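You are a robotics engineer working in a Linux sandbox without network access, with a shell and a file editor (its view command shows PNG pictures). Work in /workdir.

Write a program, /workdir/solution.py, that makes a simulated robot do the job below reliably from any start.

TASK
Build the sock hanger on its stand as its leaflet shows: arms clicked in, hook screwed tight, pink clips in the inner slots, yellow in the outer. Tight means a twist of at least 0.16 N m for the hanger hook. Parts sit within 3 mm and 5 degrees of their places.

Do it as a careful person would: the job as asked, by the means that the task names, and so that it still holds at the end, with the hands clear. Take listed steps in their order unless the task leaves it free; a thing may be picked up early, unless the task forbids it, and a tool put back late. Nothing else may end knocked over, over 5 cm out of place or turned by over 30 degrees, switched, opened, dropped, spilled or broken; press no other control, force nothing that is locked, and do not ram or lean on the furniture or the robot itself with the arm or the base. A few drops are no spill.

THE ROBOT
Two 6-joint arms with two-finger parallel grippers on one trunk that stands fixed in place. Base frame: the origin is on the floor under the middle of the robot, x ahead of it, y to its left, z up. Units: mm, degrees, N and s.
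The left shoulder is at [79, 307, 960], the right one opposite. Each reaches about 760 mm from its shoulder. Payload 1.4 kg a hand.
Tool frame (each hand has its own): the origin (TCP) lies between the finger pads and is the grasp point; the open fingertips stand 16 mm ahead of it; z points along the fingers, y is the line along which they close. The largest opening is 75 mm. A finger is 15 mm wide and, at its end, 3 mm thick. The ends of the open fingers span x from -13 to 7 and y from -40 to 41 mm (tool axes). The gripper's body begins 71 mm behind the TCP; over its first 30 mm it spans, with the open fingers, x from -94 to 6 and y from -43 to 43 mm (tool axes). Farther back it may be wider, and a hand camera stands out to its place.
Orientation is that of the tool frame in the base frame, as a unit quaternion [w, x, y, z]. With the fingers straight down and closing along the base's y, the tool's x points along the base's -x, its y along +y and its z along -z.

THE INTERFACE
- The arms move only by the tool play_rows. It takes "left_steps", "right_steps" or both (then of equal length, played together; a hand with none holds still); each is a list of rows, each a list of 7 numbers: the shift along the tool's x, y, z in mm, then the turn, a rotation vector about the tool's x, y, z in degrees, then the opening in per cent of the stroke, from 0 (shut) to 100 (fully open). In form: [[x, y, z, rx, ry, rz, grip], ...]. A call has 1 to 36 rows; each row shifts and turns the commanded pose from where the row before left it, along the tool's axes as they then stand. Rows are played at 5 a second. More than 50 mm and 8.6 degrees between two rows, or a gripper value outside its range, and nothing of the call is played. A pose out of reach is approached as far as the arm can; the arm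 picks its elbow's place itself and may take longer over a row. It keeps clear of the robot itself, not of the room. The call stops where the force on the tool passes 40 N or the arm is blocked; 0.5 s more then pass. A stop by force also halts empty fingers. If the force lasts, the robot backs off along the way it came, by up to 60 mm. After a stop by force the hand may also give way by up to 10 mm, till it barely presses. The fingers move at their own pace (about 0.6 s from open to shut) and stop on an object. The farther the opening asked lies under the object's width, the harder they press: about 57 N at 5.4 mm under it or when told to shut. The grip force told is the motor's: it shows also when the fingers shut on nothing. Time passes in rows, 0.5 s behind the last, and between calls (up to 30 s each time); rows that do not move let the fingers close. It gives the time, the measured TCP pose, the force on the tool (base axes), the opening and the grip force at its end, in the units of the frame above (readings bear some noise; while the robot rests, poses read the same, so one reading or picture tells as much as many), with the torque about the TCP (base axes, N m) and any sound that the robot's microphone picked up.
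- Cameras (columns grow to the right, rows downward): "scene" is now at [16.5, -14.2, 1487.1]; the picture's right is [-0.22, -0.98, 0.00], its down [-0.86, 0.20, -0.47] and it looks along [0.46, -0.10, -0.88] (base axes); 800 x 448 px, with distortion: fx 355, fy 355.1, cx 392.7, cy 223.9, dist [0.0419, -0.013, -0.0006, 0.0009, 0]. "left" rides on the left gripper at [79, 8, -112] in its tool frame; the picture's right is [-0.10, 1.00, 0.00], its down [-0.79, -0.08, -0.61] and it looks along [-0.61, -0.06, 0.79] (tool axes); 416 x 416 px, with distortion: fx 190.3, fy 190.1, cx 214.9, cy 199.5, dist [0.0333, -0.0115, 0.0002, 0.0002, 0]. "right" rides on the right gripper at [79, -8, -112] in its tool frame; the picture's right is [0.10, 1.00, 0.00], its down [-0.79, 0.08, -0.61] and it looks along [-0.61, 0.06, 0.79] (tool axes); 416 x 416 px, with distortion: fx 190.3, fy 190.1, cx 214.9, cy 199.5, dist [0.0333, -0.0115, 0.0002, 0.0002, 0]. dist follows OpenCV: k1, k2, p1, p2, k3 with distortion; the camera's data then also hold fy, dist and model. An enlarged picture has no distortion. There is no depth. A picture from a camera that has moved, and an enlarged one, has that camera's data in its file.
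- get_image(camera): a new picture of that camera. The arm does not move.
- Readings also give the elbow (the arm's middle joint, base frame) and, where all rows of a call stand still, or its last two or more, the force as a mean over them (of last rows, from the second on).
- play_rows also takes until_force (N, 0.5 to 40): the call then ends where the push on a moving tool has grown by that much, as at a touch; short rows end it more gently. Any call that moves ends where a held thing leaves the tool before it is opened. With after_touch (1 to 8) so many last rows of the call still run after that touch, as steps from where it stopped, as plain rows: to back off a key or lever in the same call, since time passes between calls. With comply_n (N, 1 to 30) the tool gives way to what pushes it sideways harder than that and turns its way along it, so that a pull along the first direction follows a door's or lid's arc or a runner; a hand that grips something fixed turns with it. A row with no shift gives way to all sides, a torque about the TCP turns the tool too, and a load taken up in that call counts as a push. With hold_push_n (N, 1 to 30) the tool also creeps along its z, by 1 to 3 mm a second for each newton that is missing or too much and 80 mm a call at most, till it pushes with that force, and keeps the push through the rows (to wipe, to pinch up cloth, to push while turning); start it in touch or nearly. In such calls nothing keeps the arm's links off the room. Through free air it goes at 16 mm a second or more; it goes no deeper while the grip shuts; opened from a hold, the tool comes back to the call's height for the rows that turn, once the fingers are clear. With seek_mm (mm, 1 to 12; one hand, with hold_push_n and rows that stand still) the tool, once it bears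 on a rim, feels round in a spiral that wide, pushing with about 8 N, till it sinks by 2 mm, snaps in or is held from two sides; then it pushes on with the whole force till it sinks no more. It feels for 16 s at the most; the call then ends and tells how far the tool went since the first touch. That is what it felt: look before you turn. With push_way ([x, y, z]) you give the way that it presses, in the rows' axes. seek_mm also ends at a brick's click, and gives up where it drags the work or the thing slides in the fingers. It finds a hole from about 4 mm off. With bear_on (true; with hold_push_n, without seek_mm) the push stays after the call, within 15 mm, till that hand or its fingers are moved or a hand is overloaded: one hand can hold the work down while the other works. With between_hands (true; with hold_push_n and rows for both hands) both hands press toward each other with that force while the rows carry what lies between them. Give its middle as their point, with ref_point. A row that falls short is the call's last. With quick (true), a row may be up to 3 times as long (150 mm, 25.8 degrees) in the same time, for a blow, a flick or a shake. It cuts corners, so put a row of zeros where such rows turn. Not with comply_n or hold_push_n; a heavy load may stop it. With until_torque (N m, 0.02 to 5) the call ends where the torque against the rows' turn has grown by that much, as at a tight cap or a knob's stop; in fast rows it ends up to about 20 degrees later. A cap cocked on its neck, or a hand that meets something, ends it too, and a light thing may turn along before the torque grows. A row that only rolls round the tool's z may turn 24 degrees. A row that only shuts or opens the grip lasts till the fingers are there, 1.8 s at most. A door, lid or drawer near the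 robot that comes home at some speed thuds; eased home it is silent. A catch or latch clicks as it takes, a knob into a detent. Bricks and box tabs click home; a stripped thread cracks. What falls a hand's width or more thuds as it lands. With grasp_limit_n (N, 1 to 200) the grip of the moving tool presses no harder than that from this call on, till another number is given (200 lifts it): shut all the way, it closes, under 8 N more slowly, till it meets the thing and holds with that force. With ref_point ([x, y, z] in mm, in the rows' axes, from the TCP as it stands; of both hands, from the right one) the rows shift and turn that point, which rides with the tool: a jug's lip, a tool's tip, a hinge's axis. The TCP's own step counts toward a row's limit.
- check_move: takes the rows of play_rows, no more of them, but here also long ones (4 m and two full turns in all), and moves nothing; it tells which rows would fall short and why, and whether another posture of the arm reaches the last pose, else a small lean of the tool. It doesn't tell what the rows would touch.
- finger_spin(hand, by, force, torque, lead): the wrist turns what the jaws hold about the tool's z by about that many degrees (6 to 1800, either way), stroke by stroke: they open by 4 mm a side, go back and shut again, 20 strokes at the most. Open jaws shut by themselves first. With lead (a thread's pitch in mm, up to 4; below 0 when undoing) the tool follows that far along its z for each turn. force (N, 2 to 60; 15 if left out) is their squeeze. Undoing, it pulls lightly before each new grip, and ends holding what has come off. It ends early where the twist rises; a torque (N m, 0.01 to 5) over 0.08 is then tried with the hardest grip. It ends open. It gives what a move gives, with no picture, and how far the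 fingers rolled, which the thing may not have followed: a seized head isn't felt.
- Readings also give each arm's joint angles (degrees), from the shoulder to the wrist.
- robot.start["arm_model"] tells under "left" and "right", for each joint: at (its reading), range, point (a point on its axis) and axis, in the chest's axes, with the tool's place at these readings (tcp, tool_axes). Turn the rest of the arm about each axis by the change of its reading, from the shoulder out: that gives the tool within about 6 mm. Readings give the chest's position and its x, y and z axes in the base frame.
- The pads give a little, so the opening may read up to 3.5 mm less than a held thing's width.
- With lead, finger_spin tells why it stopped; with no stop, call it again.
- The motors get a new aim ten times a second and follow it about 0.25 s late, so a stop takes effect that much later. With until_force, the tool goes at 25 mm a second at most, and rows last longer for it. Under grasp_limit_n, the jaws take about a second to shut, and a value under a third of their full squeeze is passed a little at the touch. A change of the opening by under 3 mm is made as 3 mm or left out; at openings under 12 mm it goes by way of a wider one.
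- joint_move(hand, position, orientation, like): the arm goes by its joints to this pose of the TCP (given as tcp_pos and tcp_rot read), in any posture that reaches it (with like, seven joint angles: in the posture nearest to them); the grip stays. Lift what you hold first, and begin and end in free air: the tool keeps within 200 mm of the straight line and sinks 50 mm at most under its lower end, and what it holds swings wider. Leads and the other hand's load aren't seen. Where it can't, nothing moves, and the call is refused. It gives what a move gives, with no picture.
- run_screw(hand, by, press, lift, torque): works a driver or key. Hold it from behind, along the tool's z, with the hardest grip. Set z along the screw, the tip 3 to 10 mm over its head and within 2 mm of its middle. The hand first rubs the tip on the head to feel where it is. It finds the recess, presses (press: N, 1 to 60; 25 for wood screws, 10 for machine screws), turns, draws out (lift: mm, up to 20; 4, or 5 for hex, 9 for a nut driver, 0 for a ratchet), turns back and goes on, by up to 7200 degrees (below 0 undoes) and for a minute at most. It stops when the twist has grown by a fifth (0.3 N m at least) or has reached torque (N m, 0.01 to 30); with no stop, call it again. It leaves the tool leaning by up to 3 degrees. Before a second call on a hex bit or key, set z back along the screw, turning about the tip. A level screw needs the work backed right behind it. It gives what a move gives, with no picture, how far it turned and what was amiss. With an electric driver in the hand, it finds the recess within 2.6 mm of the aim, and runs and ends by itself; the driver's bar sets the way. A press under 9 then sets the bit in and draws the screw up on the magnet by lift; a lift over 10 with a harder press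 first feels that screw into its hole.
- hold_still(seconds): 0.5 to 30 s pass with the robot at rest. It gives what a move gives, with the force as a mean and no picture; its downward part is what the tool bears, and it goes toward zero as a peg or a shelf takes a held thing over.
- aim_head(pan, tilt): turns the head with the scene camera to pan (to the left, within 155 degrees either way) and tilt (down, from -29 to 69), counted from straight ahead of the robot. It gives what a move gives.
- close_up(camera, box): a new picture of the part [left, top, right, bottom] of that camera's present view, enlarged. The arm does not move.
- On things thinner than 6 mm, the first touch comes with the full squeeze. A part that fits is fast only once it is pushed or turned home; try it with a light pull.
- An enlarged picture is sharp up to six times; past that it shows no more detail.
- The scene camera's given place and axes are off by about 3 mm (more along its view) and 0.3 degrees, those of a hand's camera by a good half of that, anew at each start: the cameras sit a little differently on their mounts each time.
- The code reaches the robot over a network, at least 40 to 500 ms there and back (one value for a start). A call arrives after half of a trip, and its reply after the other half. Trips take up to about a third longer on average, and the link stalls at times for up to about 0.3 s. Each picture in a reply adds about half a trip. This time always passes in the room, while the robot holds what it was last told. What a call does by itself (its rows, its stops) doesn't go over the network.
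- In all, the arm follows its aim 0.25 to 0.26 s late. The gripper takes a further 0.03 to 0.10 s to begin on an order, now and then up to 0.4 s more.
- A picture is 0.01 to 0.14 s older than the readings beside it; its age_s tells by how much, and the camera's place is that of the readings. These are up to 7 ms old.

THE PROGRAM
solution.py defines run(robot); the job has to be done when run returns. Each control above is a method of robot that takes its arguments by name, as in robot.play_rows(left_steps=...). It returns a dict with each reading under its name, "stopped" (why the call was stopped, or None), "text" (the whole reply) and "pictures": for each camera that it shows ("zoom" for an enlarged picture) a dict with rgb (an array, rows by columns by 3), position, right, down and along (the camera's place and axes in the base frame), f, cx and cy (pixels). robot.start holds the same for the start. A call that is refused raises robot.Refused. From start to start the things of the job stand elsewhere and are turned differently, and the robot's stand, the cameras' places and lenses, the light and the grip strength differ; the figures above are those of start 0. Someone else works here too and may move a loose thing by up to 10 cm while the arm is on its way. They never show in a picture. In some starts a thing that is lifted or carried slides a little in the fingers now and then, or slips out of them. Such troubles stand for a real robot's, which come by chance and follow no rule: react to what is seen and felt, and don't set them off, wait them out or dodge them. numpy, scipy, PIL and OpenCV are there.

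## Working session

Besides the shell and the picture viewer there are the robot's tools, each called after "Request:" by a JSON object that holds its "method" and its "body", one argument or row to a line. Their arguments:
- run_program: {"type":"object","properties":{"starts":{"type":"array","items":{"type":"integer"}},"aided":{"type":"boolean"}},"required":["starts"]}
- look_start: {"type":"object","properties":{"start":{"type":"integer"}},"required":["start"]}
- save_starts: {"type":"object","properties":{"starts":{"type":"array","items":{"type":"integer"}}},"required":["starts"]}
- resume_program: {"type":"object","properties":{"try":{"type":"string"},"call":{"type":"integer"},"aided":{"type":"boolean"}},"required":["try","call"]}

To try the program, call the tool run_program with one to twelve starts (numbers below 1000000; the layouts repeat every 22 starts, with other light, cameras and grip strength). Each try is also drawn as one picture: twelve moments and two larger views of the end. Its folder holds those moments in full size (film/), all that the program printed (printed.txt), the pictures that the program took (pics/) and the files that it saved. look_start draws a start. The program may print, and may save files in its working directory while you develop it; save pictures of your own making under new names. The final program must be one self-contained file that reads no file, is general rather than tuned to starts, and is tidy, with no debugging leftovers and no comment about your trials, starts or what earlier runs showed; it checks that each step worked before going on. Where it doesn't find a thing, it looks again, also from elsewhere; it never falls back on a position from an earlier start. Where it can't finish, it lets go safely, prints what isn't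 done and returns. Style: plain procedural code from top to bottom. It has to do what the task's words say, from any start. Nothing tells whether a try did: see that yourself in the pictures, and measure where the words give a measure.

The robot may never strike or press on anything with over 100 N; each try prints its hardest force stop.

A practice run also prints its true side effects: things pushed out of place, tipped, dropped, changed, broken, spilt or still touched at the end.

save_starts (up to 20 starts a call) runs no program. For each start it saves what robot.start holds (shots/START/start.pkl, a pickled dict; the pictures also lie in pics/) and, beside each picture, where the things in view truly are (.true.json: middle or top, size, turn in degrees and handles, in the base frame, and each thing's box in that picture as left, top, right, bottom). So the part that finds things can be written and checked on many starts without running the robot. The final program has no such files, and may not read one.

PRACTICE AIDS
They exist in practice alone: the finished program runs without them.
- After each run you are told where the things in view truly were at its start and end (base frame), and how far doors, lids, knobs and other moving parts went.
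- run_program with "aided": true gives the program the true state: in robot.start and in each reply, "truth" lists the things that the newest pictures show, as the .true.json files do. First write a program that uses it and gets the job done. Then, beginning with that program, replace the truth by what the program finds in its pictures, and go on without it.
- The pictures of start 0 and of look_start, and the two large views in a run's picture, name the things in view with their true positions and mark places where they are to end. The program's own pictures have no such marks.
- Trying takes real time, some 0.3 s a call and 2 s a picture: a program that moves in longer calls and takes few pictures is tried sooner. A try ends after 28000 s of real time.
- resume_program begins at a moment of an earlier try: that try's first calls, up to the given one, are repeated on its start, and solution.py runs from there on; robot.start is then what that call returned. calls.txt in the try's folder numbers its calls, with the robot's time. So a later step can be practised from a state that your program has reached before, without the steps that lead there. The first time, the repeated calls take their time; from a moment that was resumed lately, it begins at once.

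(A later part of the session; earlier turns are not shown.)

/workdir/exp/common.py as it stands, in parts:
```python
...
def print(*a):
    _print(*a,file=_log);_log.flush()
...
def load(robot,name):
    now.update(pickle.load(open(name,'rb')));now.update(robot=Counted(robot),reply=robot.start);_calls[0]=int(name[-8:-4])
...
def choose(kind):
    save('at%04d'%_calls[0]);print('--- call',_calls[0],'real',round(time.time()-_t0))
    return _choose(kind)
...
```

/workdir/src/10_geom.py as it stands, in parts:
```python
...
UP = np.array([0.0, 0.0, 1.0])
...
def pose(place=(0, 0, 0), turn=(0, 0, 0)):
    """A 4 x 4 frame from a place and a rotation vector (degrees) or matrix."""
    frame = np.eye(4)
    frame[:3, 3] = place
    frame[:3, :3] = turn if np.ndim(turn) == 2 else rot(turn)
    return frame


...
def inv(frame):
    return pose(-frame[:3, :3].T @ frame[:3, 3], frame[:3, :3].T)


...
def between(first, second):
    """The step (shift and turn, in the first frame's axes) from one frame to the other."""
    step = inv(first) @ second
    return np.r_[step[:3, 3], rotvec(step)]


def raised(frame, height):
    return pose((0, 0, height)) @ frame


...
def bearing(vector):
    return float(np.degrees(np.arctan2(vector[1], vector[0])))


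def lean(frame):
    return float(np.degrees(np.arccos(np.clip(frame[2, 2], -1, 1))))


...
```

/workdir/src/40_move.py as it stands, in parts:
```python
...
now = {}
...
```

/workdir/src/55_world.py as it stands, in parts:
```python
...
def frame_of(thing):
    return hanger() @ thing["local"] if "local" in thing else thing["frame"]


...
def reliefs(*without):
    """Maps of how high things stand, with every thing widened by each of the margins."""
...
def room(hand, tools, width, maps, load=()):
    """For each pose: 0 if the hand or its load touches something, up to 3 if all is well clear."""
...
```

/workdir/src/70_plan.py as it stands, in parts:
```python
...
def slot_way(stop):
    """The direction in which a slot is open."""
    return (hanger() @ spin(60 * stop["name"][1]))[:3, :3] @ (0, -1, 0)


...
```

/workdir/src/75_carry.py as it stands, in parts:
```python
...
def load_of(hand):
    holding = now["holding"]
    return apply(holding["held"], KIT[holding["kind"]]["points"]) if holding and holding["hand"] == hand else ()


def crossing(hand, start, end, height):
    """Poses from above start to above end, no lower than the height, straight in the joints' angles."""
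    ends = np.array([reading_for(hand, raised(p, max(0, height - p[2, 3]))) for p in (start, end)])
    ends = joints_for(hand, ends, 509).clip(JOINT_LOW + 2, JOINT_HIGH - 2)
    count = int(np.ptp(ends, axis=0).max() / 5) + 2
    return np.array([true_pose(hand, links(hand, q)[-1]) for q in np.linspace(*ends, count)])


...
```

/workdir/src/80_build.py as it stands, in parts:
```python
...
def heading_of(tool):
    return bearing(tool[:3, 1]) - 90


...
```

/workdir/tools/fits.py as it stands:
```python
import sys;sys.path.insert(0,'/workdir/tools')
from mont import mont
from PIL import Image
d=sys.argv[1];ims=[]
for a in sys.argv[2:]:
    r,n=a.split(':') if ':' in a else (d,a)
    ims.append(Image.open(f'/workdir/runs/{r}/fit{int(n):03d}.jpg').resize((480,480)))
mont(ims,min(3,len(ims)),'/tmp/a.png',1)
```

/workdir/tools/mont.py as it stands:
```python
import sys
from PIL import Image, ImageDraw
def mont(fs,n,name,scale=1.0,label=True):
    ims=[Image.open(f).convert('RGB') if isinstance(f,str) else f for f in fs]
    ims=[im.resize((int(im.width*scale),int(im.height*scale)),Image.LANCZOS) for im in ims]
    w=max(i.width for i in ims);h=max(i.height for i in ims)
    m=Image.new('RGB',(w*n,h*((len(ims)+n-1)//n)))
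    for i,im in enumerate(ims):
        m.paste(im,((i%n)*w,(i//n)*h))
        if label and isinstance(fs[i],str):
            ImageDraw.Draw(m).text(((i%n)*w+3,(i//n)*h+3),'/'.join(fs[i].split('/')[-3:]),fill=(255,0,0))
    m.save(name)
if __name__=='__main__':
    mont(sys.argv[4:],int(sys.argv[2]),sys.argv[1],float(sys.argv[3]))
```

Request:
{"method": "run_program", "body": {
  "starts": [0,1,3,4,6]
}}

```text
start 0: the program ran to its end; ended at 217 s after 159 calls; force stops 0; side effects: none; picture: runs/029_start0/film.png
truly, at the start (base frame, mm): hanger arm middle [307.0, 125.0, 738.0], turned -85.0 degrees; pink hanger clip middle [352.0, -205.0, 769.0], turned -112.0 degrees; yellow hanger clip middle [336.0, -246.0, 769.0], turned -112.0 degrees; hanger arm middle [355.0, 129.0, 738.0], turned -85.0 degrees; pink hanger clip middle [377.0, -262.0, 769.0], turned -112.0 degrees; yellow hanger clip middle [393.0, -221.0, 769.0], turned -112.0 degrees; hanger arm middle [402.0, 134.0, 738.0], turned -85.0 degrees; pink hanger clip middle [434.0, -237.0, 769.0], turned -112.0 degrees; yellow hanger clip middle [418.0, -278.0, 769.0], turned -112.0 degrees; hanger arm middle [450.0, 138.0, 738.0], turned -85.0 degrees; pink hanger clip middle [459.0, -294.0, 769.0], turned -112.0 degrees; yellow hanger clip middle [475.0, -253.0, 769.0], turned -112.0 degrees; hanger arm middle [498.0, 143.0, 738.0], turned -85.0 degrees; pink hanger clip middle [516.0, -270.0, 769.0], turned -112.0 degrees; yellow hanger clip middle [500.0, -311.0, 769.0], turned -112.0 degrees; hanger arm middle [546.0, 147.0, 738.0], turned -85.0 degrees
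truly, at the end (base frame, mm): hanger arm middle [621.0, -34.0, 810.0], turned 30.0 degrees; hanger arm middle [355.0, 129.0, 738.0], turned -85.0 degrees; hanger arm middle [402.0, 134.0, 738.0], turned -85.0 degrees; hanger arm middle [450.0, 138.0, 738.0], turned -85.0 degrees; pink hanger clip middle [459.0, -294.0, 769.0], turned -112.0 degrees; hanger arm middle [498.0, 143.0, 738.0], turned -85.0 degrees; pink hanger clip middle [516.0, -270.0, 769.0], turned -112.0 degrees; yellow hanger clip middle [500.0, -311.0, 769.0], turned -112.0 degrees; hanger arm middle [546.0, 147.0, 738.0], turned -85.0 degrees; pink hanger clip middle [541.0, -327.0, 769.0], turned -112.0 degrees; yellow hanger clip middle [557.0, -286.0, 769.0], turned -112.0 degrees; hanger hook middle [628.0, 67.0, 733.0], turned 15.0 degrees; arm rest middle [428.0, 138.0, 729.0], turned -85.0 degrees; hanger hub middle [555.0, -70.0, 811.0], turned -90.0 degrees; orange t-shirt middle [498.0, 585.0, 722.0], its own corners (two of the hem, then the upper outer ends) [[293.0, 434.0, 722.0], [293.0, 735.0, 723.0], [599.0, 815.0, 723.0], [599.0, 354.0, 723.0]], the middle of its top edge [678.0, 585.0, 722.0], 100% lying open; clip block middle [446.0, -266.0, 735.0], turned -112.0 degrees
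3, in find
    raise Trouble("a %s part is not where it was seen" % kind)
<run_path>.Trouble: a arm part is not where it was seen

['a arm part is not where it was seen', 'a arm part is not where it was seen', 'a arm part is not where it was seen', 'a arm part is not where it was seen']
calls 159 real 171 built 1

start 1: the program ran to its end; ended at 481 s after 403 calls; force stops 0; side effects: none; picture: runs/029_start1/film.png
truly, at the start (base frame, mm): hanger arm middle [321.0, 73.0, 738.0], turned -43.0 degrees; pink hanger clip middle [418.0, -100.0, 769.0], turned -75.0 degrees; yellow hanger clip middle [429.0, -142.0, 769.0], turned -75.0 degrees; hanger arm middle [228.0, 293.0, 726.0], turned 33.0 degrees; pink hanger clip middle [472.0, -131.0, 769.0], turned -75.0 degrees; yellow hanger clip middle [460.0, -88.0, 769.0], turned -75.0 degrees; hanger arm middle [386.0, 144.0, 738.0], turned -43.0 degrees; pink hanger clip middle [503.0, -77.0, 769.0], turned -75.0 degrees; yellow hanger clip middle [514.0, -119.0, 769.0], turned -75.0 degrees; hanger arm middle [418.0, 179.0, 738.0], turned -43.0 degrees; pink hanger clip middle [557.0, -108.0, 769.0], turned -75.0 degrees; yellow hanger clip middle [545.0, -65.0, 769.0], turned -75.0 degrees; hanger arm middle [451.0, 214.0, 738.0], turned -43.0 degrees; pink hanger clip middle [588.0, -54.0, 769.0], turned -75.0 degrees; yellow hanger clip middle [599.0, -96.0, 769.0], turned -75.0 degrees; hanger arm middle [484.0, 249.0, 738.0], turned -43.0 degrees
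truly, at the end (base frame, mm): hanger arm middle [545.0, 267.0, 730.0], turned -91.0 degrees; pink hanger clip middle [418.0, -100.0, 769.0], turned -75.0 degrees; yellow hanger clip middle [429.0, -142.0, 769.0], turned -75.0 degrees; hanger arm middle [622.0, 113.0, 810.0], turned 14.0 degrees; pink hanger clip middle [472.0, -131.0, 769.0], turned -75.0 degrees; yellow hanger clip middle [460.0, -88.0, 769.0], turned -75.0 degrees; hanger arm middle [602.0, 43.0, 810.0], turned -42.0 degrees; pink hanger clip middle [503.0, -77.0, 769.0], turned -75.0 degrees; yellow hanger clip middle [514.0, -119.0, 769.0], turned -75.0 degrees; hanger arm middle [475.0, 76.0, 810.0], turned -164.0 degrees; pink hanger clip middle [557.0, -108.0, 769.0], turned -75.0 degrees; yellow hanger clip middle [545.0, -65.0, 769.0], turned -75.0 degrees; hanger arm middle [495.0, 149.0, 810.0], turned 136.0 degrees; pink hanger clip middle [588.0, -54.0, 769.0], turned -75.0 degrees; yellow hanger clip middle [599.0, -96.0, 769.0], turned -75.0 degrees; hanger arm middle [566.0, 168.0, 810.0], turned 78.0 degrees
se Trouble("no way was found to bring a %s to its place" % kind)
<run_path>.Trouble: no way was found to bring a arm to its place

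['an arm does not enter its pocket', 'no way was found to bring a arm to its place', 'no way was found to bring a arm to its place', 'no way was found to bring a arm to its place']
calls 403 real 358 built 5

start 3: the program ran to its end; ended at 1472 s after 972 calls; force stops 0; side effects: none; picture: runs/029_start3/film.png
truly, at the start (base frame, mm): hanger arm middle [320.0, 313.0, 738.0], turned -117.0 degrees; pink hanger clip middle [308.0, -247.0, 769.0], turned -79.0 degrees; yellow hanger clip middle [316.0, -291.0, 769.0], turned -79.0 degrees; hanger arm middle [363.0, 291.0, 738.0], turned -117.0 degrees; pink hanger clip middle [360.0, -282.0, 769.0], turned -79.0 degrees; yellow hanger clip middle [352.0, -239.0, 769.0], turned -79.0 degrees; hanger arm middle [405.0, 269.0, 738.0], turned -117.0 degrees; pink hanger clip middle [395.0, -231.0, 769.0], turned -79.0 degrees; yellow hanger clip middle [403.0, -274.0, 769.0], turned -79.0 degrees; hanger arm middle [470.0, -55.0, 726.0], turned 122.0 degrees; pink hanger clip middle [446.0, -266.0, 769.0], turned -79.0 degrees; yellow hanger clip middle [438.0, -223.0, 769.0], turned -79.0 degrees; hanger arm middle [491.0, 225.0, 738.0], turned -117.0 degrees; pink hanger clip middle [481.0, -215.0, 769.0], turned -79.0 degrees; yellow hanger clip middle [489.0, -258.0, 769.0], turned -79.0 degrees; hanger arm middle [533.0, 203.0, 738.0], turned -117.0 degrees
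truly, at the end (base frame, mm): hanger arm middle [622.0, 15.0, 810.0], turned 29.0 degrees; pink hanger clip middle [406.0, 158.0, 726.0], turned -70.0 degrees; yellow hanger clip middle [316.0, -291.0, 769.0], turned -79.0 degrees; hanger arm middle [559.0, 55.0, 810.0], turned 88.0 degrees; pink hanger clip middle [371.0, 51.0, 726.0], turned -123.0 degrees; yellow hanger clip middle [352.0, -239.0, 769.0], turned -79.0 degrees; hanger arm middle [488.0, -54.0, 810.0], turned -153.0 degrees; pink hanger clip middle [559.0, 55.0, 788.0], turned -92.0 degrees; yellow hanger clip middle [403.0, -274.0, 769.0], turned -79.0 degrees; hanger arm middle [620.0, -58.0, 810.0], turned -28.0 degrees; pink hanger clip middle [621.0, -58.0, 788.0], turned -31.0 degrees; yellow hanger clip middle [438.0, -223.0, 769.0], turned -79.0 degrees; hanger arm middle [491.0, 19.0, 810.0], turned 150.0 degrees; pink hanger clip middle [622.0, 17.0, 788.0], turned 26.0 degrees; yellow hanger clip middle [489.0, -258.0, 769.0], turned -79.0 degrees; hanger arm middle [553.0, -96.0, 812.0], turned -90.0 degrees
e Trouble("no way was found to bring a %s to its place" % kind)
<run_path>.Trouble: no way was found to bring a pink to its place

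['the fingers do not hold the hook part', "the hand's camera does not make out the hub", 'the pink part is not seen in the fingers', 'the pink part is not seen in the fingers', 'the pink part is not seen in the fingers', 'no way was found to bring a pink to its place']
calls 972 real 1114 built 11

start 4: the program ran to its end; ended at 1480 s after 874 calls; force stops 0; side effects: sh pink1 is still touched; picture: runs/029_start4/film.png
truly, at the start (base frame, mm): hanger arm middle [309.0, 266.0, 738.0], turned -102.0 degrees; pink hanger clip middle [278.0, -187.0, 769.0], turned -89.0 degrees; yellow hanger clip middle [279.0, -231.0, 769.0], turned -89.0 degrees; hanger arm middle [356.0, 256.0, 738.0], turned -102.0 degrees; pink hanger clip middle [323.0, -230.0, 769.0], turned -89.0 degrees; yellow hanger clip middle [322.0, -186.0, 769.0], turned -89.0 degrees; hanger arm middle [403.0, 246.0, 738.0], turned -102.0 degrees; pink hanger clip middle [366.0, -185.0, 769.0], turned -89.0 degrees; yellow hanger clip middle [367.0, -229.0, 769.0], turned -89.0 degrees; hanger arm middle [450.0, 236.0, 738.0], turned -102.0 degrees; pink hanger clip middle [411.0, -228.0, 769.0], turned -89.0 degrees; yellow hanger clip middle [410.0, -184.0, 769.0], turned -89.0 degrees; hanger arm middle [497.0, 226.0, 738.0], turned -102.0 degrees; pink hanger clip middle [454.0, -183.0, 769.0], turned -89.0 degrees; yellow hanger clip middle [455.0, -227.0, 769.0], turned -89.0 degrees; hanger arm middle [544.0, 216.0, 738.0], turned -102.0 degrees
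truly, at the end (base frame, mm): hanger arm middle [526.0, 161.0, 764.0], turned 21.0 degrees; pink hanger clip middle [277.0, 72.0, 728.0], turned -95.0 degrees; yellow hanger clip middle [279.0, -231.0, 769.0], turned -89.0 degrees; hanger arm middle [439.0, 63.0, 760.0], turned -101.0 degrees; pink hanger clip middle [525.0, 54.0, 794.0], turned -87.0 degrees; yellow hanger clip middle [322.0, -186.0, 769.0], turned -89.0 degrees; hanger arm middle [472.0, 209.0, 746.0], turned 78.0 degrees; pink hanger clip middle [517.0, 84.0, 761.0], turned -40.0 degrees; yellow hanger clip middle [367.0, -229.0, 769.0], turned -89.0 degrees; hanger arm middle [385.0, 112.0, 742.0], turned -160.0 degrees; pink hanger clip middle [346.0, -22.0, 764.0], turned -60.0 degrees; yellow hanger clip middle [410.0, -184.0, 769.0], turned -89.0 degrees; hanger arm middle [510.0, 88.0, 772.0], turned -39.0 degrees; pink hanger clip middle [535.0, 150.0, 755.0], turned -134.0 degrees; yellow hanger clip middle [455.0, -227.0, 769.0], turned -89.0 degrees; hanger arm middle [401.0, 185.0, 735.0], turned 139.0 degrees
rouble("the hand's camera does not make out an arm's slot")
<run_path>.Trouble: the hand's camera does not make out an arm's slot

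['the arm part does not come free', "the hand's camera does not make out an arm's slot", "the hand's camera does not make out an arm's slot", "the hand's camera does not make out an arm's slot", "the hand's camera does not make out an arm's slot"]
calls 874 real 1100 built 9

start 6: the program ran to its end; ended at 935 s after 690 calls; force stops 0; side effects: sh pink2 is still touched; sh arm1 does not stay where it was left; sh arm4 does not stay where it was left; sh pink2 does not stay where it was left; sh arm2 does not stay where it was left; picture: runs/029_start6/film.png
truly, at the start (base frame, mm): hanger arm middle [256.0, 144.0, 738.0], turned -107.0 degrees; pink hanger clip middle [345.0, -268.0, 769.0], turned -99.0 degrees; yellow hanger clip middle [339.0, -312.0, 769.0], turned -99.0 degrees; hanger arm middle [302.0, 130.0, 738.0], turned -107.0 degrees; pink hanger clip middle [382.0, -318.0, 769.0], turned -99.0 degrees; yellow hanger clip middle [389.0, -275.0, 769.0], turned -99.0 degrees; hanger arm middle [426.0, 278.0, 726.0], turned 170.0 degrees; pink hanger clip middle [432.0, -282.0, 769.0], turned -99.0 degrees; yellow hanger clip middle [426.0, -325.0, 769.0], turned -99.0 degrees; hanger arm middle [393.0, 102.0, 738.0], turned -107.0 degrees; pink hanger clip middle [469.0, -332.0, 769.0], turned -99.0 degrees; yellow hanger clip middle [476.0, -288.0, 769.0], turned -99.0 degrees; hanger arm middle [439.0, 88.0, 738.0], turned -107.0 degrees; pink hanger clip middle [519.0, -295.0, 769.0], turned -99.0 degrees; yellow hanger clip middle [512.0, -339.0, 769.0], turned -99.0 degrees; hanger arm middle [485.0, 73.0, 738.0], turned -107.0 degrees
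truly, at the end (base frame, mm): hanger arm middle [567.0, -25.0, 811.0], turned 36.0 degrees; pink hanger clip middle [345.0, -268.0, 769.0], turned -99.0 degrees; yellow hanger clip middle [339.0, -312.0, 769.0], turned -99.0 degrees; hanger arm middle [510.0, -143.0, 824.0], turned -84.0 degrees; pink hanger clip middle [382.0, -318.0, 769.0], turned -99.0 degrees; yellow hanger clip middle [389.0, -275.0, 769.0], turned -99.0 degrees; hanger arm middle [441.0, -109.0, 818.0], turned -147.0 degrees; pink hanger clip middle [546.0, 2.0, 840.0], turned -87.0 degrees; yellow hanger clip middle [426.0, -325.0, 769.0], turned -99.0 degrees; hanger arm middle [436.0, -36.0, 809.0], turned 156.0 degrees; pink hanger clip middle [313.0, -197.0, 726.0], turned 138.0 degrees; yellow hanger clip middle [476.0, -289.0, 769.0], turned -99.0 degrees; hanger arm middle [573.0, -100.0, 821.0], turned -24.0 degrees; pink hanger clip middle [591.0, -92.0, 726.0], turned -166.0 degrees; yellow hanger clip middle [512.0, -339.0, 769.0], turned -99.0 degrees; hanger arm middle [499.0, 6.0, 805.0], turned 96.0 degrees
rouble("the hand's camera does not make out an arm's slot")
<run_path>.Trouble: the hand's camera does not make out an arm's slot

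['a pink part is not where it was seen', 'the pink part is not seen in the fingers', 'the pink part is not seen in the fingers', "the hand's camera does not make out an arm's slot"]
calls 690 real 741 built 8
```

```bash
cd /workdir && cat > tools/lg.sh <<'EOF'
#!/bin/bash
# lg.sh RUN from-call to-call : log between the given planning moments
awk -v a=$2 -v b=${3:-99999} '/^--- call/{c=$3} c>=a&&c<=b' /workdir/runs/$1/log.txt | grep -v '^ *File\|^    [ ~^a-z(]\|^$' | sed 's/  */ /g' | cut -c1-${W:-170}
EOF
cat > tools/ov.sh <<'EOF'
#!/bin/bash
grep -v '^ *File\|^    [ ~^a-z(]\|^$\|^   fit\|^   play\|^down\|^stroke' /workdir/runs/$1/log.txt | sed 's/  */ /g' | awk '/^--- call/{printf "#%s ",$3;next}1' | cut -c1-130
EOF
chmod +x tools/*.sh; tools/lg.sh 029_start0 0 | tail -22; tools/ov.sh 029_start1; tools/ov.sh 029_start3
```

```text
--- call 105 real 103
134.7 arm table [349. 204. 737.] right -> pocket ('arm', 4) [0.0, 0.4]
 fit 13 find r 0.85 270 [-0.89 -1.17 0.73 -0.31 0.21 0.46]
 fit 14 find r 0.79 239 [ 1.1 1.34 -0.73 -0.23 0.05 -0.31]
SETBACK a arm part is not where it was seen
--- call 121 real 124
150.3 arm table [349. 204. 737.] right -> pocket ('arm', 4) [0.0, 0.4]
 fit 15 find r 0.78 268 [ 0.09 -1.07 0.02 -0.44 -0. 0.5 ]
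 fit 16 find r 0.77 243 [-0.97 0.82 -0.22 -0.28 0.24 -0.38]
SETBACK a arm part is not where it was seen
--- call 137 real 144
175.3 arm table [349. 204. 737.] right -> pocket ('arm', 4) [0.0, 0.4]
 fit 17 find r 0.82 265 [ 0.52 -0.29 -0.27 -0.14 -0.07 0.43]
 fit 18 find r 0.78 267 [-0.61 0.14 0.16 -0.66 0.33 -0.28]
SETBACK a arm part is not where it was seen
--- call 154 real 164
201.0 arm table [349. 204. 737.] right -> pocket ('arm', 4) [0.0, 0.4]
 fit 19 find r 0.8 266 [ 0.47 -0.57 -0.03 -0.21 -0.03 0.45]
 fit 20 find r 0.81 242 [-0.55 0.49 0.01 -0.39 0.39 -0.37]
SETBACK a arm part is not where it was seen
Traceback (most recent call last):
<run_path>.Trouble: a arm part is not where it was seen
#50 54.8 arm table [266. 129. 737.] left -> pocket ('arm', 1) [3.1, 7.9, 7.0, 0.1, 0.2, 3.1]
SETBACK an arm does not enter its pocket
#150 167.3 arm table [429. 306. 737.] left -> pocket ('arm', 1) [3.1, 8.1, 7.2, 7.0, 7.2, 3.1]
#187 219.4 arm table [364. 235. 737.] left -> table None via [7.0, 3.1]
#208 249.1 arm table [303. -70. 734.] left -> pocket ('arm', 3) [0.0, 3.1]
#237 291.6 arm table [331. 200. 737.] left -> pocket ('arm', 5) [3.1]
#273 334.1 arm table [396. 270. 737.] left -> table None via [3.1, 8.0, 7.3]
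#295 360.1 arm table [447. 434. 734.] left -> pocket ('arm', 2) [3.2, 1.0, 7.5]
#323 400.5 arm table [164. 256. 733.] left -> table None via [14.2, 11.5]
#344 425.3 arm table [326. 186. 732.] left -> pocket ('arm', 0) [3.9, 8.1]
#381 SETBACK no way was found to bring a arm to its place
#394 SETBACK no way was found to bring a arm to its place
#403 SETBACK no way was found to bring a arm to its place
Traceback (most recent call last):
<run_path>.Trouble: no way was found to bring a arm to its place
#50 62.5 arm table [ 508. -118. 734.] right -> pocket ('arm', 5) [6.5, 0.6, 0.0, 2.7, 4.9, 9.3]
#85 127.7 arm table [443. 340. 738.] left -> pocket ('arm', 3) [0.6, 2.7]
#123 184.8 arm table [400. 362. 738.] left -> pocket ('arm', 1) [0.4]
#158 234.5 arm table [357. 384. 738.] left -> table None via [11.1, 1.0, 8.5]
#178 266.3 arm table [ 284. -104. 733.] right -> pocket ('arm', 0) [4.1, 1.0, 8.5]
#214 321.5 arm table [571. 273. 738.] left -> table None via [1.0, 8.6]
#236 360.4 arm table [ 378. -169. 733.] right -> pocket ('arm', 4) [1.0, 1.6]
#275 423.3 arm table [528. 295. 738.] left -> pocket ('arm', 2) [1.0]
#310 476.3 hook table [623. 172. 740.] left -> table None via [24.0]
SETBACK the fingers do not hold the hook part
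#333 509.4 hook table [621. 171. 741.] left -> table None via [24.8]
#352 554.2 hook table [320. -49. 744.] left -> table None via [10.8]
#373 591.9 hook table [323. 42. 719.] right -> stud ('hook', 0) [0.0]
screwing right 50 -35 90
SETBACK the hand's camera does not make out the hub
#616 969.8 pink hole [ 530. -248. 803.] right -> slot ('pink', 4) via [9.8, 0.1, 0.0, 0.0, 0.0, 1.0]
seat [-0.08 -5.9 3. -8.78 1.53 -5.45]
#651 1017.3 pink slot [555. -95. 818.] left -> slot ('pink', 0) [1.8, 0.3, 1.0, 0.0, 0.0, 0.3]
SETBACK the pink part is not seen in the fingers
#690 1074.0 pink hole [ 480. -214. 800.] right -> slot ('pink', 2) via [8.5, 0.1, 0.0, 0.0, 0.0, 1.2]
seat [ 1.03 0.06 2.41 0.03 -0.7 1.52]
#726 1124.5 pink slot [492. 23. 818.] left -> slot ('pink', 0) [2.4, 0.0, 0.0, 0.0, 0.0, 5.1]
seat [-0.63 -1.56 1.73 -1.93 0.04 -2.51]
#768 1179.7 pink hole [ 445. -265. 800.] right -> slot ('pink', 5) [0.1, 0.0, 0.0, 0.0, 1.1]
seat [-0.43 1.05 1.81 0.71 -0.1 -1.46]
#799 1224.2 pink hole [ 307. -246. 799.] left -> slot ('pink', 1) [0.0, 0.0, 0.0, 0.0]
SETBACK the pink part is not seen in the fingers
#836 1282.1 pink hole [ 393. -230. 800.] left -> slot ('pink', 1) [0.1, 0.0, 0.0, 0.0]
seat [ 1.62 2.03 2.58 1.46 -0.73 9.64]
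#872 1332.2 pink hole [ 358. -281. 799.] right -> slot ('pink', 2) [0.4, 0.0, 0.0]
SETBACK the pink part is not seen in the fingers
#905 1382.7 pink table [330. -53. 727.] right -> slot ('pink', 2) via [8.4, 9.6, 2.6]
seat [-0.26 1.51 1.27 1.51 -0.78 -2.12]
#941 1434.3 pink slot [491. 21. 818.] right -> slot ('pink', 3) [0.0, 0.0, 0.0]
seat [-1.46 -0.12 2.54 -0.22 0.95 -5.07]
#972 SETBACK no way was found to bring a pink to its place
Traceback (most recent call last):
<run_path>.Trouble: no way was found to bring a pink to its place
```

```bash
cd /workdir && tools/ov.sh 029_start4;  tools/ov.sh 029_start6
```

```text
#50 72.0 arm table [329. 347. 738.] left -> pocket ('arm', 0) [6.1, 0.0, 0.0, 0.1, 1.0, 4.3]
#141 216.4 arm table [376. 337. 738.] right -> pocket ('arm', 4) [0.0, 4.6]
SETBACK the arm part does not come free
#169 265.6 arm table [379. 339. 738.] right -> pocket ('arm', 4) [0.0, 2.9]
#206 337.3 arm table [565. 297. 738.] left -> pocket ('arm', 2) [0.0]
#239 396.7 arm table [518. 307. 738.] left -> pocket ('arm', 5) [1.0, 1.3, 5.3]
#274 455.3 arm table [470. 317. 738.] left -> pocket ('arm', 3) [1.0, 1.3]
#308 508.0 arm table [423. 327. 738.] left -> pocket ('arm', 1) [1.0]
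#344 566.8 hook table [615. 215. 741.] left -> table None via [22.3]
#367 610.5 hook table [277. 70. 741.] right -> table None via [11.2]
#389 657.4 hook table [302. -76. 719.] left -> stud ('hook', 0) [0.0]
screwing right 30 -45 110
#678 1148.7 pink hole [ 455. -177. 802.] left -> slot ('pink', 0) [1.2, 0.0, 0.0, 0.0, 0.0, 0.0]
seat [ 1.24 2.11 1.28 0.53 -0.65 -0.53]
#713 1209.8 pink hole [ 367. -179. 801.] right -> slot ('pink', 5) [0.0, 0.0, 0.0, 0.0, 0.0]
seat [-0.04 1.99 3.06 0.36 -0.8 -2.36]
#752 1270.9 pink hole [ 279. -181. 801.] left -> slot ('pink', 1) [0.0, 0.0, 0.0, 0.0]
SETBACK the hand's camera does not make out an arm's slot
#788 1331.2 pink hole [ 500. -220. 803.] right -> slot ('pink', 1) [0.0, 0.0, 0.0, 0.0]
SETBACK the hand's camera does not make out an arm's slot
#822 1385.0 pink hole [ 412. -222. 801.] right -> slot ('pink', 1) [0.0, 0.0, 0.0, 0.0]
SETBACK the hand's camera does not make out an arm's slot
#855 1439.1 pink hole [ 324. -224. 800.] left -> slot ('pink', 1) [0.0, 0.0, 0.0, 0.0]
SETBACK the hand's camera does not make out an arm's slot
Traceback (most recent call last):
<run_path>.Trouble: the hand's camera does not make out an arm's slot
#50 59.8 arm table [289. 216. 737.] left -> table None via [8.0, 0.1, 0.0, 0.0, 0.0, 4.1]
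#69 97.2 arm table [283. -52. 734.] right -> pocket ('arm', 0) [1.0, 0.1, 0.0, 0.0, 0.0, 1.0]
#99 143.5 arm table [335. 201. 737.] right -> pocket ('arm', 4) [0.0, 0.0]
#135 188.8 arm table [427. 173. 738.] right -> pocket ('arm', 2) [0.0]
#165 227.5 arm table [510. 263. 734.] left -> pocket ('arm', 3) [1.1, 7.5, 4.1]
#195 274.4 arm table [523. 147. 733.] left -> table None via [8.3, 4.1]
#217 306.1 arm table [ 268. -133. 733.] left -> pocket ('arm', 1) [1.1, 1.1]
#251 348.7 arm table [477. 161. 732.] left -> pocket ('arm', 5) [4.1]
#280 387.8 hook table [635. 145. 719.] left -> stud ('hook', 0) [0.1]
screwing right 30 -60 115
#557 766.8 pink hole [ 525. -296. 803.] right -> slot ('pink', 0) [1.0, 0.0, 0.0, 0.0, 0.0, 0.0]
SETBACK a pink part is not where it was seen
#604 821.7 pink hole [ 562. -346. 803.] right -> slot ('pink', 1) [0.0, 0.0, 0.0, 0.0, 0.0]
SETBACK the pink part is not seen in the fingers
#641 868.8 pink hole [ 476. -334. 800.] right -> slot ('pink', 1) [0.0, 0.0, 0.0, 0.0, 0.0]
SETBACK the pink part is not seen in the fingers
#673 910.2 pink hole [ 439. -282. 802.] right -> slot ('pink', 1) [0.0, 0.0, 0.0, 0.0, 0.0]
SETBACK the hand's camera does not make out an arm's slot
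Traceback (most recent call last):
<run_path>.Trouble: the hand's camera does not make out an arm's slot
```

```bash
cd /workdir && tools/lg.sh 029_start4 752 752; tools/lg.sh 029_start6 557 673; python3 tools/fits.py 029_start0 14 20
```

```text
--- call 752 real 929
1270.9 pink hole [ 279. -181. 801.] left -> slot ('pink', 1) [0.0, 0.0, 0.0, 0.0]
 fit 229 find l 0.76 251 [ 1.15 -2.88 1.32 0.43 -0.33 -0.19]
 fit 230 find l 0.72 249 [ 0.21 -0.68 0.44 -0.04 0.23 0.24]
 fit 231 in_hand l 0.82 260 [ 0.29 0.21 -1.07 0.5 0.17 0.72]
 play#766 travel l t 1306.1 [563.36 58.18 870.62] F [ 2.1 6. 19.5] op 11.6 
 fit 232 in_hand l 0.32 261 [-0.24 0.95 1.39 3.4 -1.1 2.94]
 fit 233 in_hand l 0.78 260 [ 0.47 -0.03 1.03 -0.15 -7.75 -1.12]
 fit 234 see_slot l 0.09 510 [ 2.47 3.77 -0.75 -0.09 0.09 -0.8 ]
 fit 235 see_slot l 0.14 528 [ 1.88 2.77 -2.59 -0.02 -0.42 7. ]
SETBACK the hand's camera does not make out an arm's slot
--- call 557 real 597
766.8 pink hole [ 525. -296. 803.] right -> slot ('pink', 0) [1.0, 0.0, 0.0, 0.0, 0.0, 0.0]
 fit 193 find r 0.89 162 [-1.99 -2.12 -0.89 0.34 -0.48 -0.42]
 fit 194 find r 0.77 152 [-0.72 -0.57 -0.04 -0.92 0.31 4.82]
 fit 195 in_hand r 0.74 255 [ 0.52 0.01 1.11 0.46 -0.36 0.91]
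 fit 196 in_hand r 0.69 255 [ 0.71 -0.02 -0.39 -0.53 0.3 -3.52]
 fit 197 see_slot r 0.75 300 [ 2.93 -0.49 -1.13 -0.98 -0.43 0.57]
 fit 198 in_hand r 0.72 254 [ 0.5 0.06 -0.3 -0.07 0.35 -0.34]
 fit 199 see_slot r 0.72 267 [ 3.42 1.45 -0.8 -0.96 -0.12 0.45]
 fit 200 find r 0.13 139 [ 1.89 -4.66 2.39 -0.4 -0.08 0.52]
SETBACK a pink part is not where it was seen
--- call 604 real 650
821.7 pink hole [ 562. -346. 803.] right -> slot ('pink', 1) [0.0, 0.0, 0.0, 0.0, 0.0]
 fit 201 find r 0.73 190 [-0.02 0.26 -0.28 0.61 -0.5 0.91]
 fit 202 find r 0.81 153 [-0.93 0.13 -0.82 0.63 -0.13 -1.98]
 fit 203 in_hand r 0.76 297 [-0.06 1.32 0.15 -2.03 -0.34 0.55]
 fit 204 in_hand r 0.29 303 [ 2.66 0.87 1.07 0.63 -2.11 -1.47]
 fit 205 in_hand r 0.4 299 [-1. -3.11 -0.01 9.99 -0.53 8.63]
SETBACK the pink part is not seen in the fingers
--- call 641 real 689
868.8 pink hole [ 476. -334. 800.] right -> slot ('pink', 1) [0.0, 0.0, 0.0, 0.0, 0.0]
 fit 206 find r 0.79 194 [ 0.44 0.59 1.03 1.9 -0.58 0.57]
 fit 207 find r 0.79 160 [-0.36 -0.39 0. 0.18 -0.1 -1.53]
 fit 208 in_hand r 0.82 297 [ 0.28 0.37 -0.28 -1.89 -1.3 0.64]
 fit 209 in_hand r 0.42 288 [ 0.22 -0.86 1.37 -0.32 1.27 2.21]
 fit 210 in_hand r 0.35 266 [-0.27 -0.18 6.56 26.56 0.22 0.67]
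SETBACK the pink part is not seen in the fingers
--- call 673 real 724
910.2 pink hole [ 439. -282. 802.] right -> slot ('pink', 1) [0.0, 0.0, 0.0, 0.0, 0.0]
 fit 211 find r 0.79 201 [-0.51 -0.82 -0.57 0.24 -0.39 -0.29]
 fit 212 find r 0.79 151 [-0.14 0.64 -0.09 1.05 0.14 -0.79]
 fit 213 in_hand r 0.82 293 [ 0.14 -2.6 -0.12 -0.87 0.1 0.2 ]
 fit 214 in_hand r 0.27 294 [-1.68 -0.09 0.13 0.03 -0.29 4.27]
 fit 215 in_hand r 0.46 301 [-1.36 -3.13 0.6 10.65 -0.56 9.62]
 fit 216 see_slot r 0.2 400 [ 2.69 -3.62 3.28 0.19 0.56 1.12]
 fit 217 see_slot r 0.2 413 [ 2.72 -4.26 2.77 0.34 0.58 1.06]
SETBACK the hand's camera does not make out an arm's slot
Traceback (most recent call last):
<run_path>.Trouble: the hand's camera does not make out an arm's slot
```

```bash
cd /workdir && python3 tools/fits.py 029_start0 14 029_start4:233 029_start4:234 029_start6:199 029_start6:200 029_start6:204 029_start6:209 029_start6:214 029_start6:216
```

```text
(no output)
```

View /tmp/a.png

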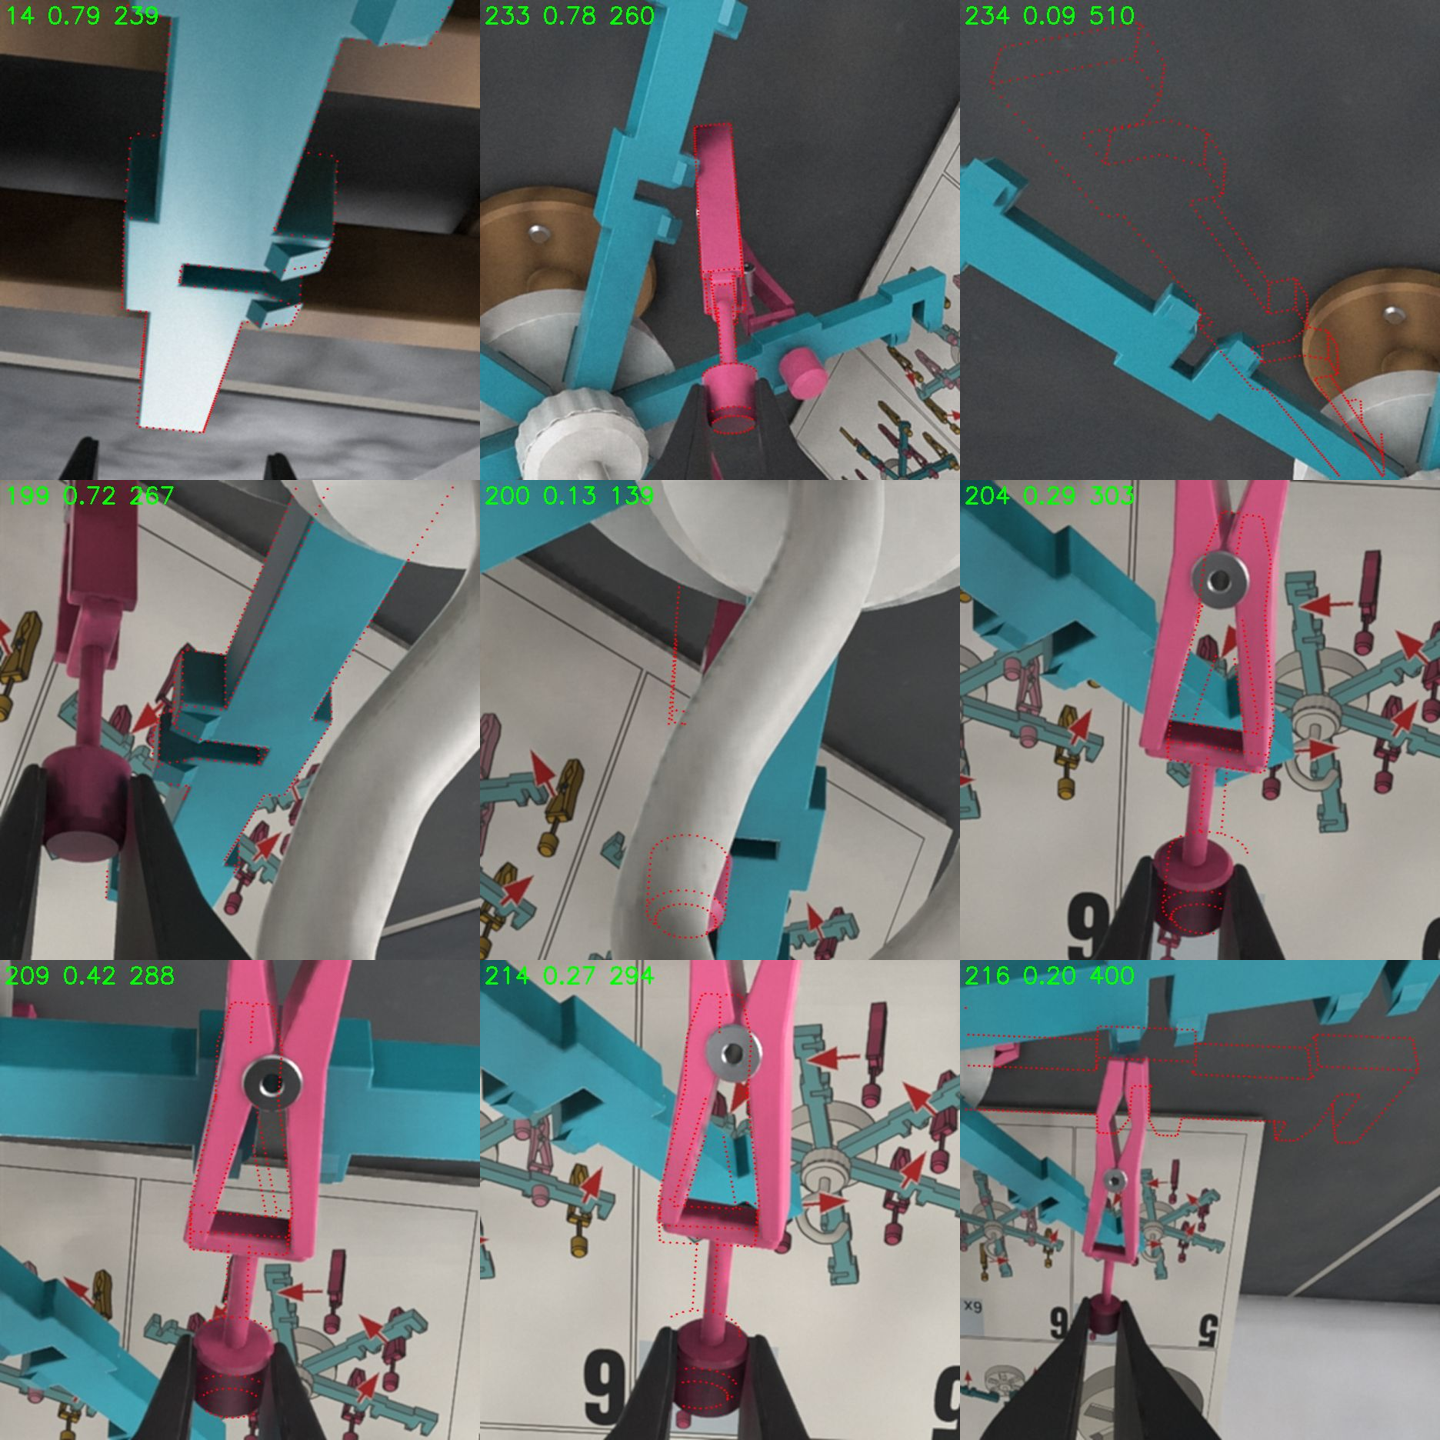

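```bash
cd /workdir && cat > tools/d1.py <<'EOF'
exec(open('/workdir/tools/dev.py').read())
now.update(pickle.load(open(f'/workdir/runs/{sys.argv[1]}/at{int(sys.argv[2]):04d}.pkl','rb')))
print('twist',now['twist'],now['hub'][:3,3],bearing(now['hub'][:3,0]),now['built']['hook',0]['local'][:3,3],bearing(frame_of(now['built']['hook',0])[:3,0]))
thing,hand,G,stop,slant=choose('pink')
T=pose(slot_way(stop)*29+UP*7)@stop['frame']@G;S=raised(thing['frame']@G,40);print(hand,stop['name'],T[:3,3],heading_of(T),lean(T),slot_way(stop))
now['things'].remove(thing) if 0 else now.update(things=[t for t in now['things'] if t is not thing])
now['holding']=dict(hand=hand,kind='pink',held=inv(G));maps=reliefs()
for h in np.arange(min(S[2,3],T[2,3]),1070,20):
    p=crossing(hand,S,T,h);r=room(hand,raised(p,-14),12,maps,load_of(hand));print(round(h),r,(p[-1][:3,3]-T[:3,3]).round(),between(p[-1],T)[3:].round())
    if r.min()==3:break
EOF
python3 tools/d1.py 029_start4 752; python3 tools/d1.py 029_start6 604; tools/lg.sh 029_start4 713 713;tools/lg.sh 029_start6 280 280 | grep -v "^ fit" | tail -32
```

```text
twist 5.18303382615864 [508.03 -14.75 809.5 ] 29.96029355259075 [0.   0.   9.58] -143.3516129671244
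left ('pink', 1) [529.65  68.59 845.03] -84.85667262125062 155.0 [1.   0.09 0.  ]
845 [0 0 2 2 0 0 0 0 0 1] [-0.  0. -0.] [-0. -0.  0.]
865 [1 0 2 2 0 0 0 0 0 2] [-0.  0. 20.] [-0. -0.  0.]
885 [3 0 3 2 0 0 0 0 0 2] [-0.  0. 40.] [-0. -0.  0.]
905 [3 1 3 2 0 0 0 0 0 2] [-0.  0. 60.] [-0. -0.  0.]
925 [3 1 3 2 0 0 0 0 0 1] [-2.  1. 79.] [-0. -0.  0.]
945 [3 3 3 3 2 2 2 1 2 2] [-9.  3. 95.] [-0. -0. -0.]
965 [3 3 3 3 3 3 3 2 3 3] [-17.   5. 111.] [-0. -0. -1.]
985 [3 3 3 3 3 3 3 3 3 3] [-26.   7. 126.] [-0. -0. -1.]
twist 0.009789019804181676 [514.08 -71.67 809.5 ] 29.686582494156674 [0.   0.   9.42] 169.33938310153906
right ('pink', 1) [537.49   4.21 844.81] -0.30362848603915893 150.0 [ 1.   -0.01  0.  ]
845 [0 0 1 3 3 3 0 0 0 1] [-0. -0. -0.] [-0. -0.  0.]
865 [1 0 1 3 3 3 0 1 0 2] [-0. -0. 20.] [-0. -0.  0.]
885 [3 0 2 3 3 2 0 2 0 2] [-0. -0. 40.] [-0. -0.  0.]
905 [3 0 2 3 3 2 0 2 0 2] [-0. -0. 60.] [-0. -0.  0.]
925 [3 1 2 3 3 3 1 0 1 0 2] [-1. -1. 79.] [-0. -0.  0.]
945 [3 3 3 3 3 3 3 3 2 2] [-7. -5. 96.] [ 0. -0. -0.]
965 [3 3 3 3 3 3 3 2 3 3] [-14.  -8. 111.] [ 1. -0.  0.]
985 [3 3 3 3 3 3 3 2 3 3] [-22. -11. 126.] [ 1. -0.  0.]
1005 [3 3 3 3 3 3 3 1 2 3] [-29. -14. 141.] [ 1. -1.  0.]
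1025 [3 3 3 3 3 3 3 1 2 3] [-37. -17. 154.] [ 2. -1.  1.]
1045 [3 3 3 3 3 3 3 3 2 3] [-46. -20. 168.] [ 2. -1.  1.]
1065 [3 3 3 3 3 3 3 3 3 3] [-55. -23. 180.] [ 2. -1.  2.]
--- call 713 real 885
1209.8 pink hole [ 367. -179. 801.] right -> slot ('pink', 5) [0.0, 0.0, 0.0, 0.0, 0.0]
 fit 220 find r 0.78 218 [-0.63 -0.69 0.81 1.17 -0.49 1.36]
 fit 221 find r 0.84 178 [ 0.35 -0.59 -1.14 0.4 -0.04 -0.18]
 fit 222 in_hand r 0.82 292 [ 0.19 0.4 -0.12 -2.07 0.22 -2.81]
 fit 223 in_hand r 0.86 292 [-0.07 0.13 -0.08 1. -0.06 0.31]
 fit 224 see_slot r 0.87 325 [ 1.01 1.97 -1.14 0.07 -0.07 0.4 ]
 fit 225 in_hand r 0.83 292 [-0.03 -0.27 -0.2 0.07 0.02 0.24]
 fit 226 see_slot r 0.86 340 [ 0.77 1.75 -0.43 0.05 -0.09 -0.92]
 fit 227 find r 0.91 252 [-0.3 -2.28 3.2 0.1 -0.12 0.57]
 fit 228 see_slot r 0.94 388 [ 1.19 2.17 -1.19 0.31 -0.77 1.7 ]
seat [-0.04 1.99 3.06 0.36 -0.8 -2.36]
stroke 10 -11 15 10.54 -6.7 0.09 None
stroke 10 -19 7 10.49 -6.3 0.05 None
stroke 10 -27 -1 10.51 -6.0 0.13 None
stroke 10 -35 -9 10.51 -5.8 0.11 None
stroke 10 -43 -17 10.41 -5.8 0.07 None
stroke 10 -51 -25 10.34 -5.7 0.06 None
stroke 10 -59 -33 10.34 -6.0 0.08 None
stroke 11 107 -30 9.84 -2.2 0.07 None
stroke 11 100 -37 9.64 -6.2 0.06 None
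stroke 11 92 -45 9.84 -6.1 0.12 None
stroke 11 84 -53 9.85 -5.3 0.08 None
stroke 11 76 -61 9.89 -5.9 0.12 None
stroke 11 68 -68 9.98 -5.6 0.08 None
stroke 11 60 -76 9.99 -5.6 0.1 None
stroke 11 52 -84 9.84 -6.0 0.06 None
stroke 11 44 -92 9.81 -6.2 0.11 None
stroke 11 36 -102 9.66 -6.9 0.13 None
stroke 11 28 -109 9.59 -6.5 0.06 None
stroke 11 20 -117 9.75 -6.2 0.1 None
stroke 11 12 -124 9.78 -5.7 0.11 None
stroke 11 3 -133 9.92 -6.3 0.07 None
stroke 11 -5 -142 9.96 -6.5 0.13 None
stroke 11 -13 -150 9.94 -6.4 0.11 None
stroke 11 -22 -158 9.97 -5.9 0.12 None
stroke 11 -30 -166 9.93 -5.7 0.09 None
stroke 11 -38 -174 9.84 -6.3 0.13 None
stroke 11 -45 178 9.76 -7.3 0.19 None
stroke 11 -53 171 9.73 -8.2 0.25 None
stroke 11 -59 165 9.76 -9.7 0.27 None
stroke 12 23 170 9.65 -3.8 0.07 None
stroke 12 16 164 9.71 -9.1 0.28 None
stroke 12 9 157 9.71 -11.5 0.43 None
```

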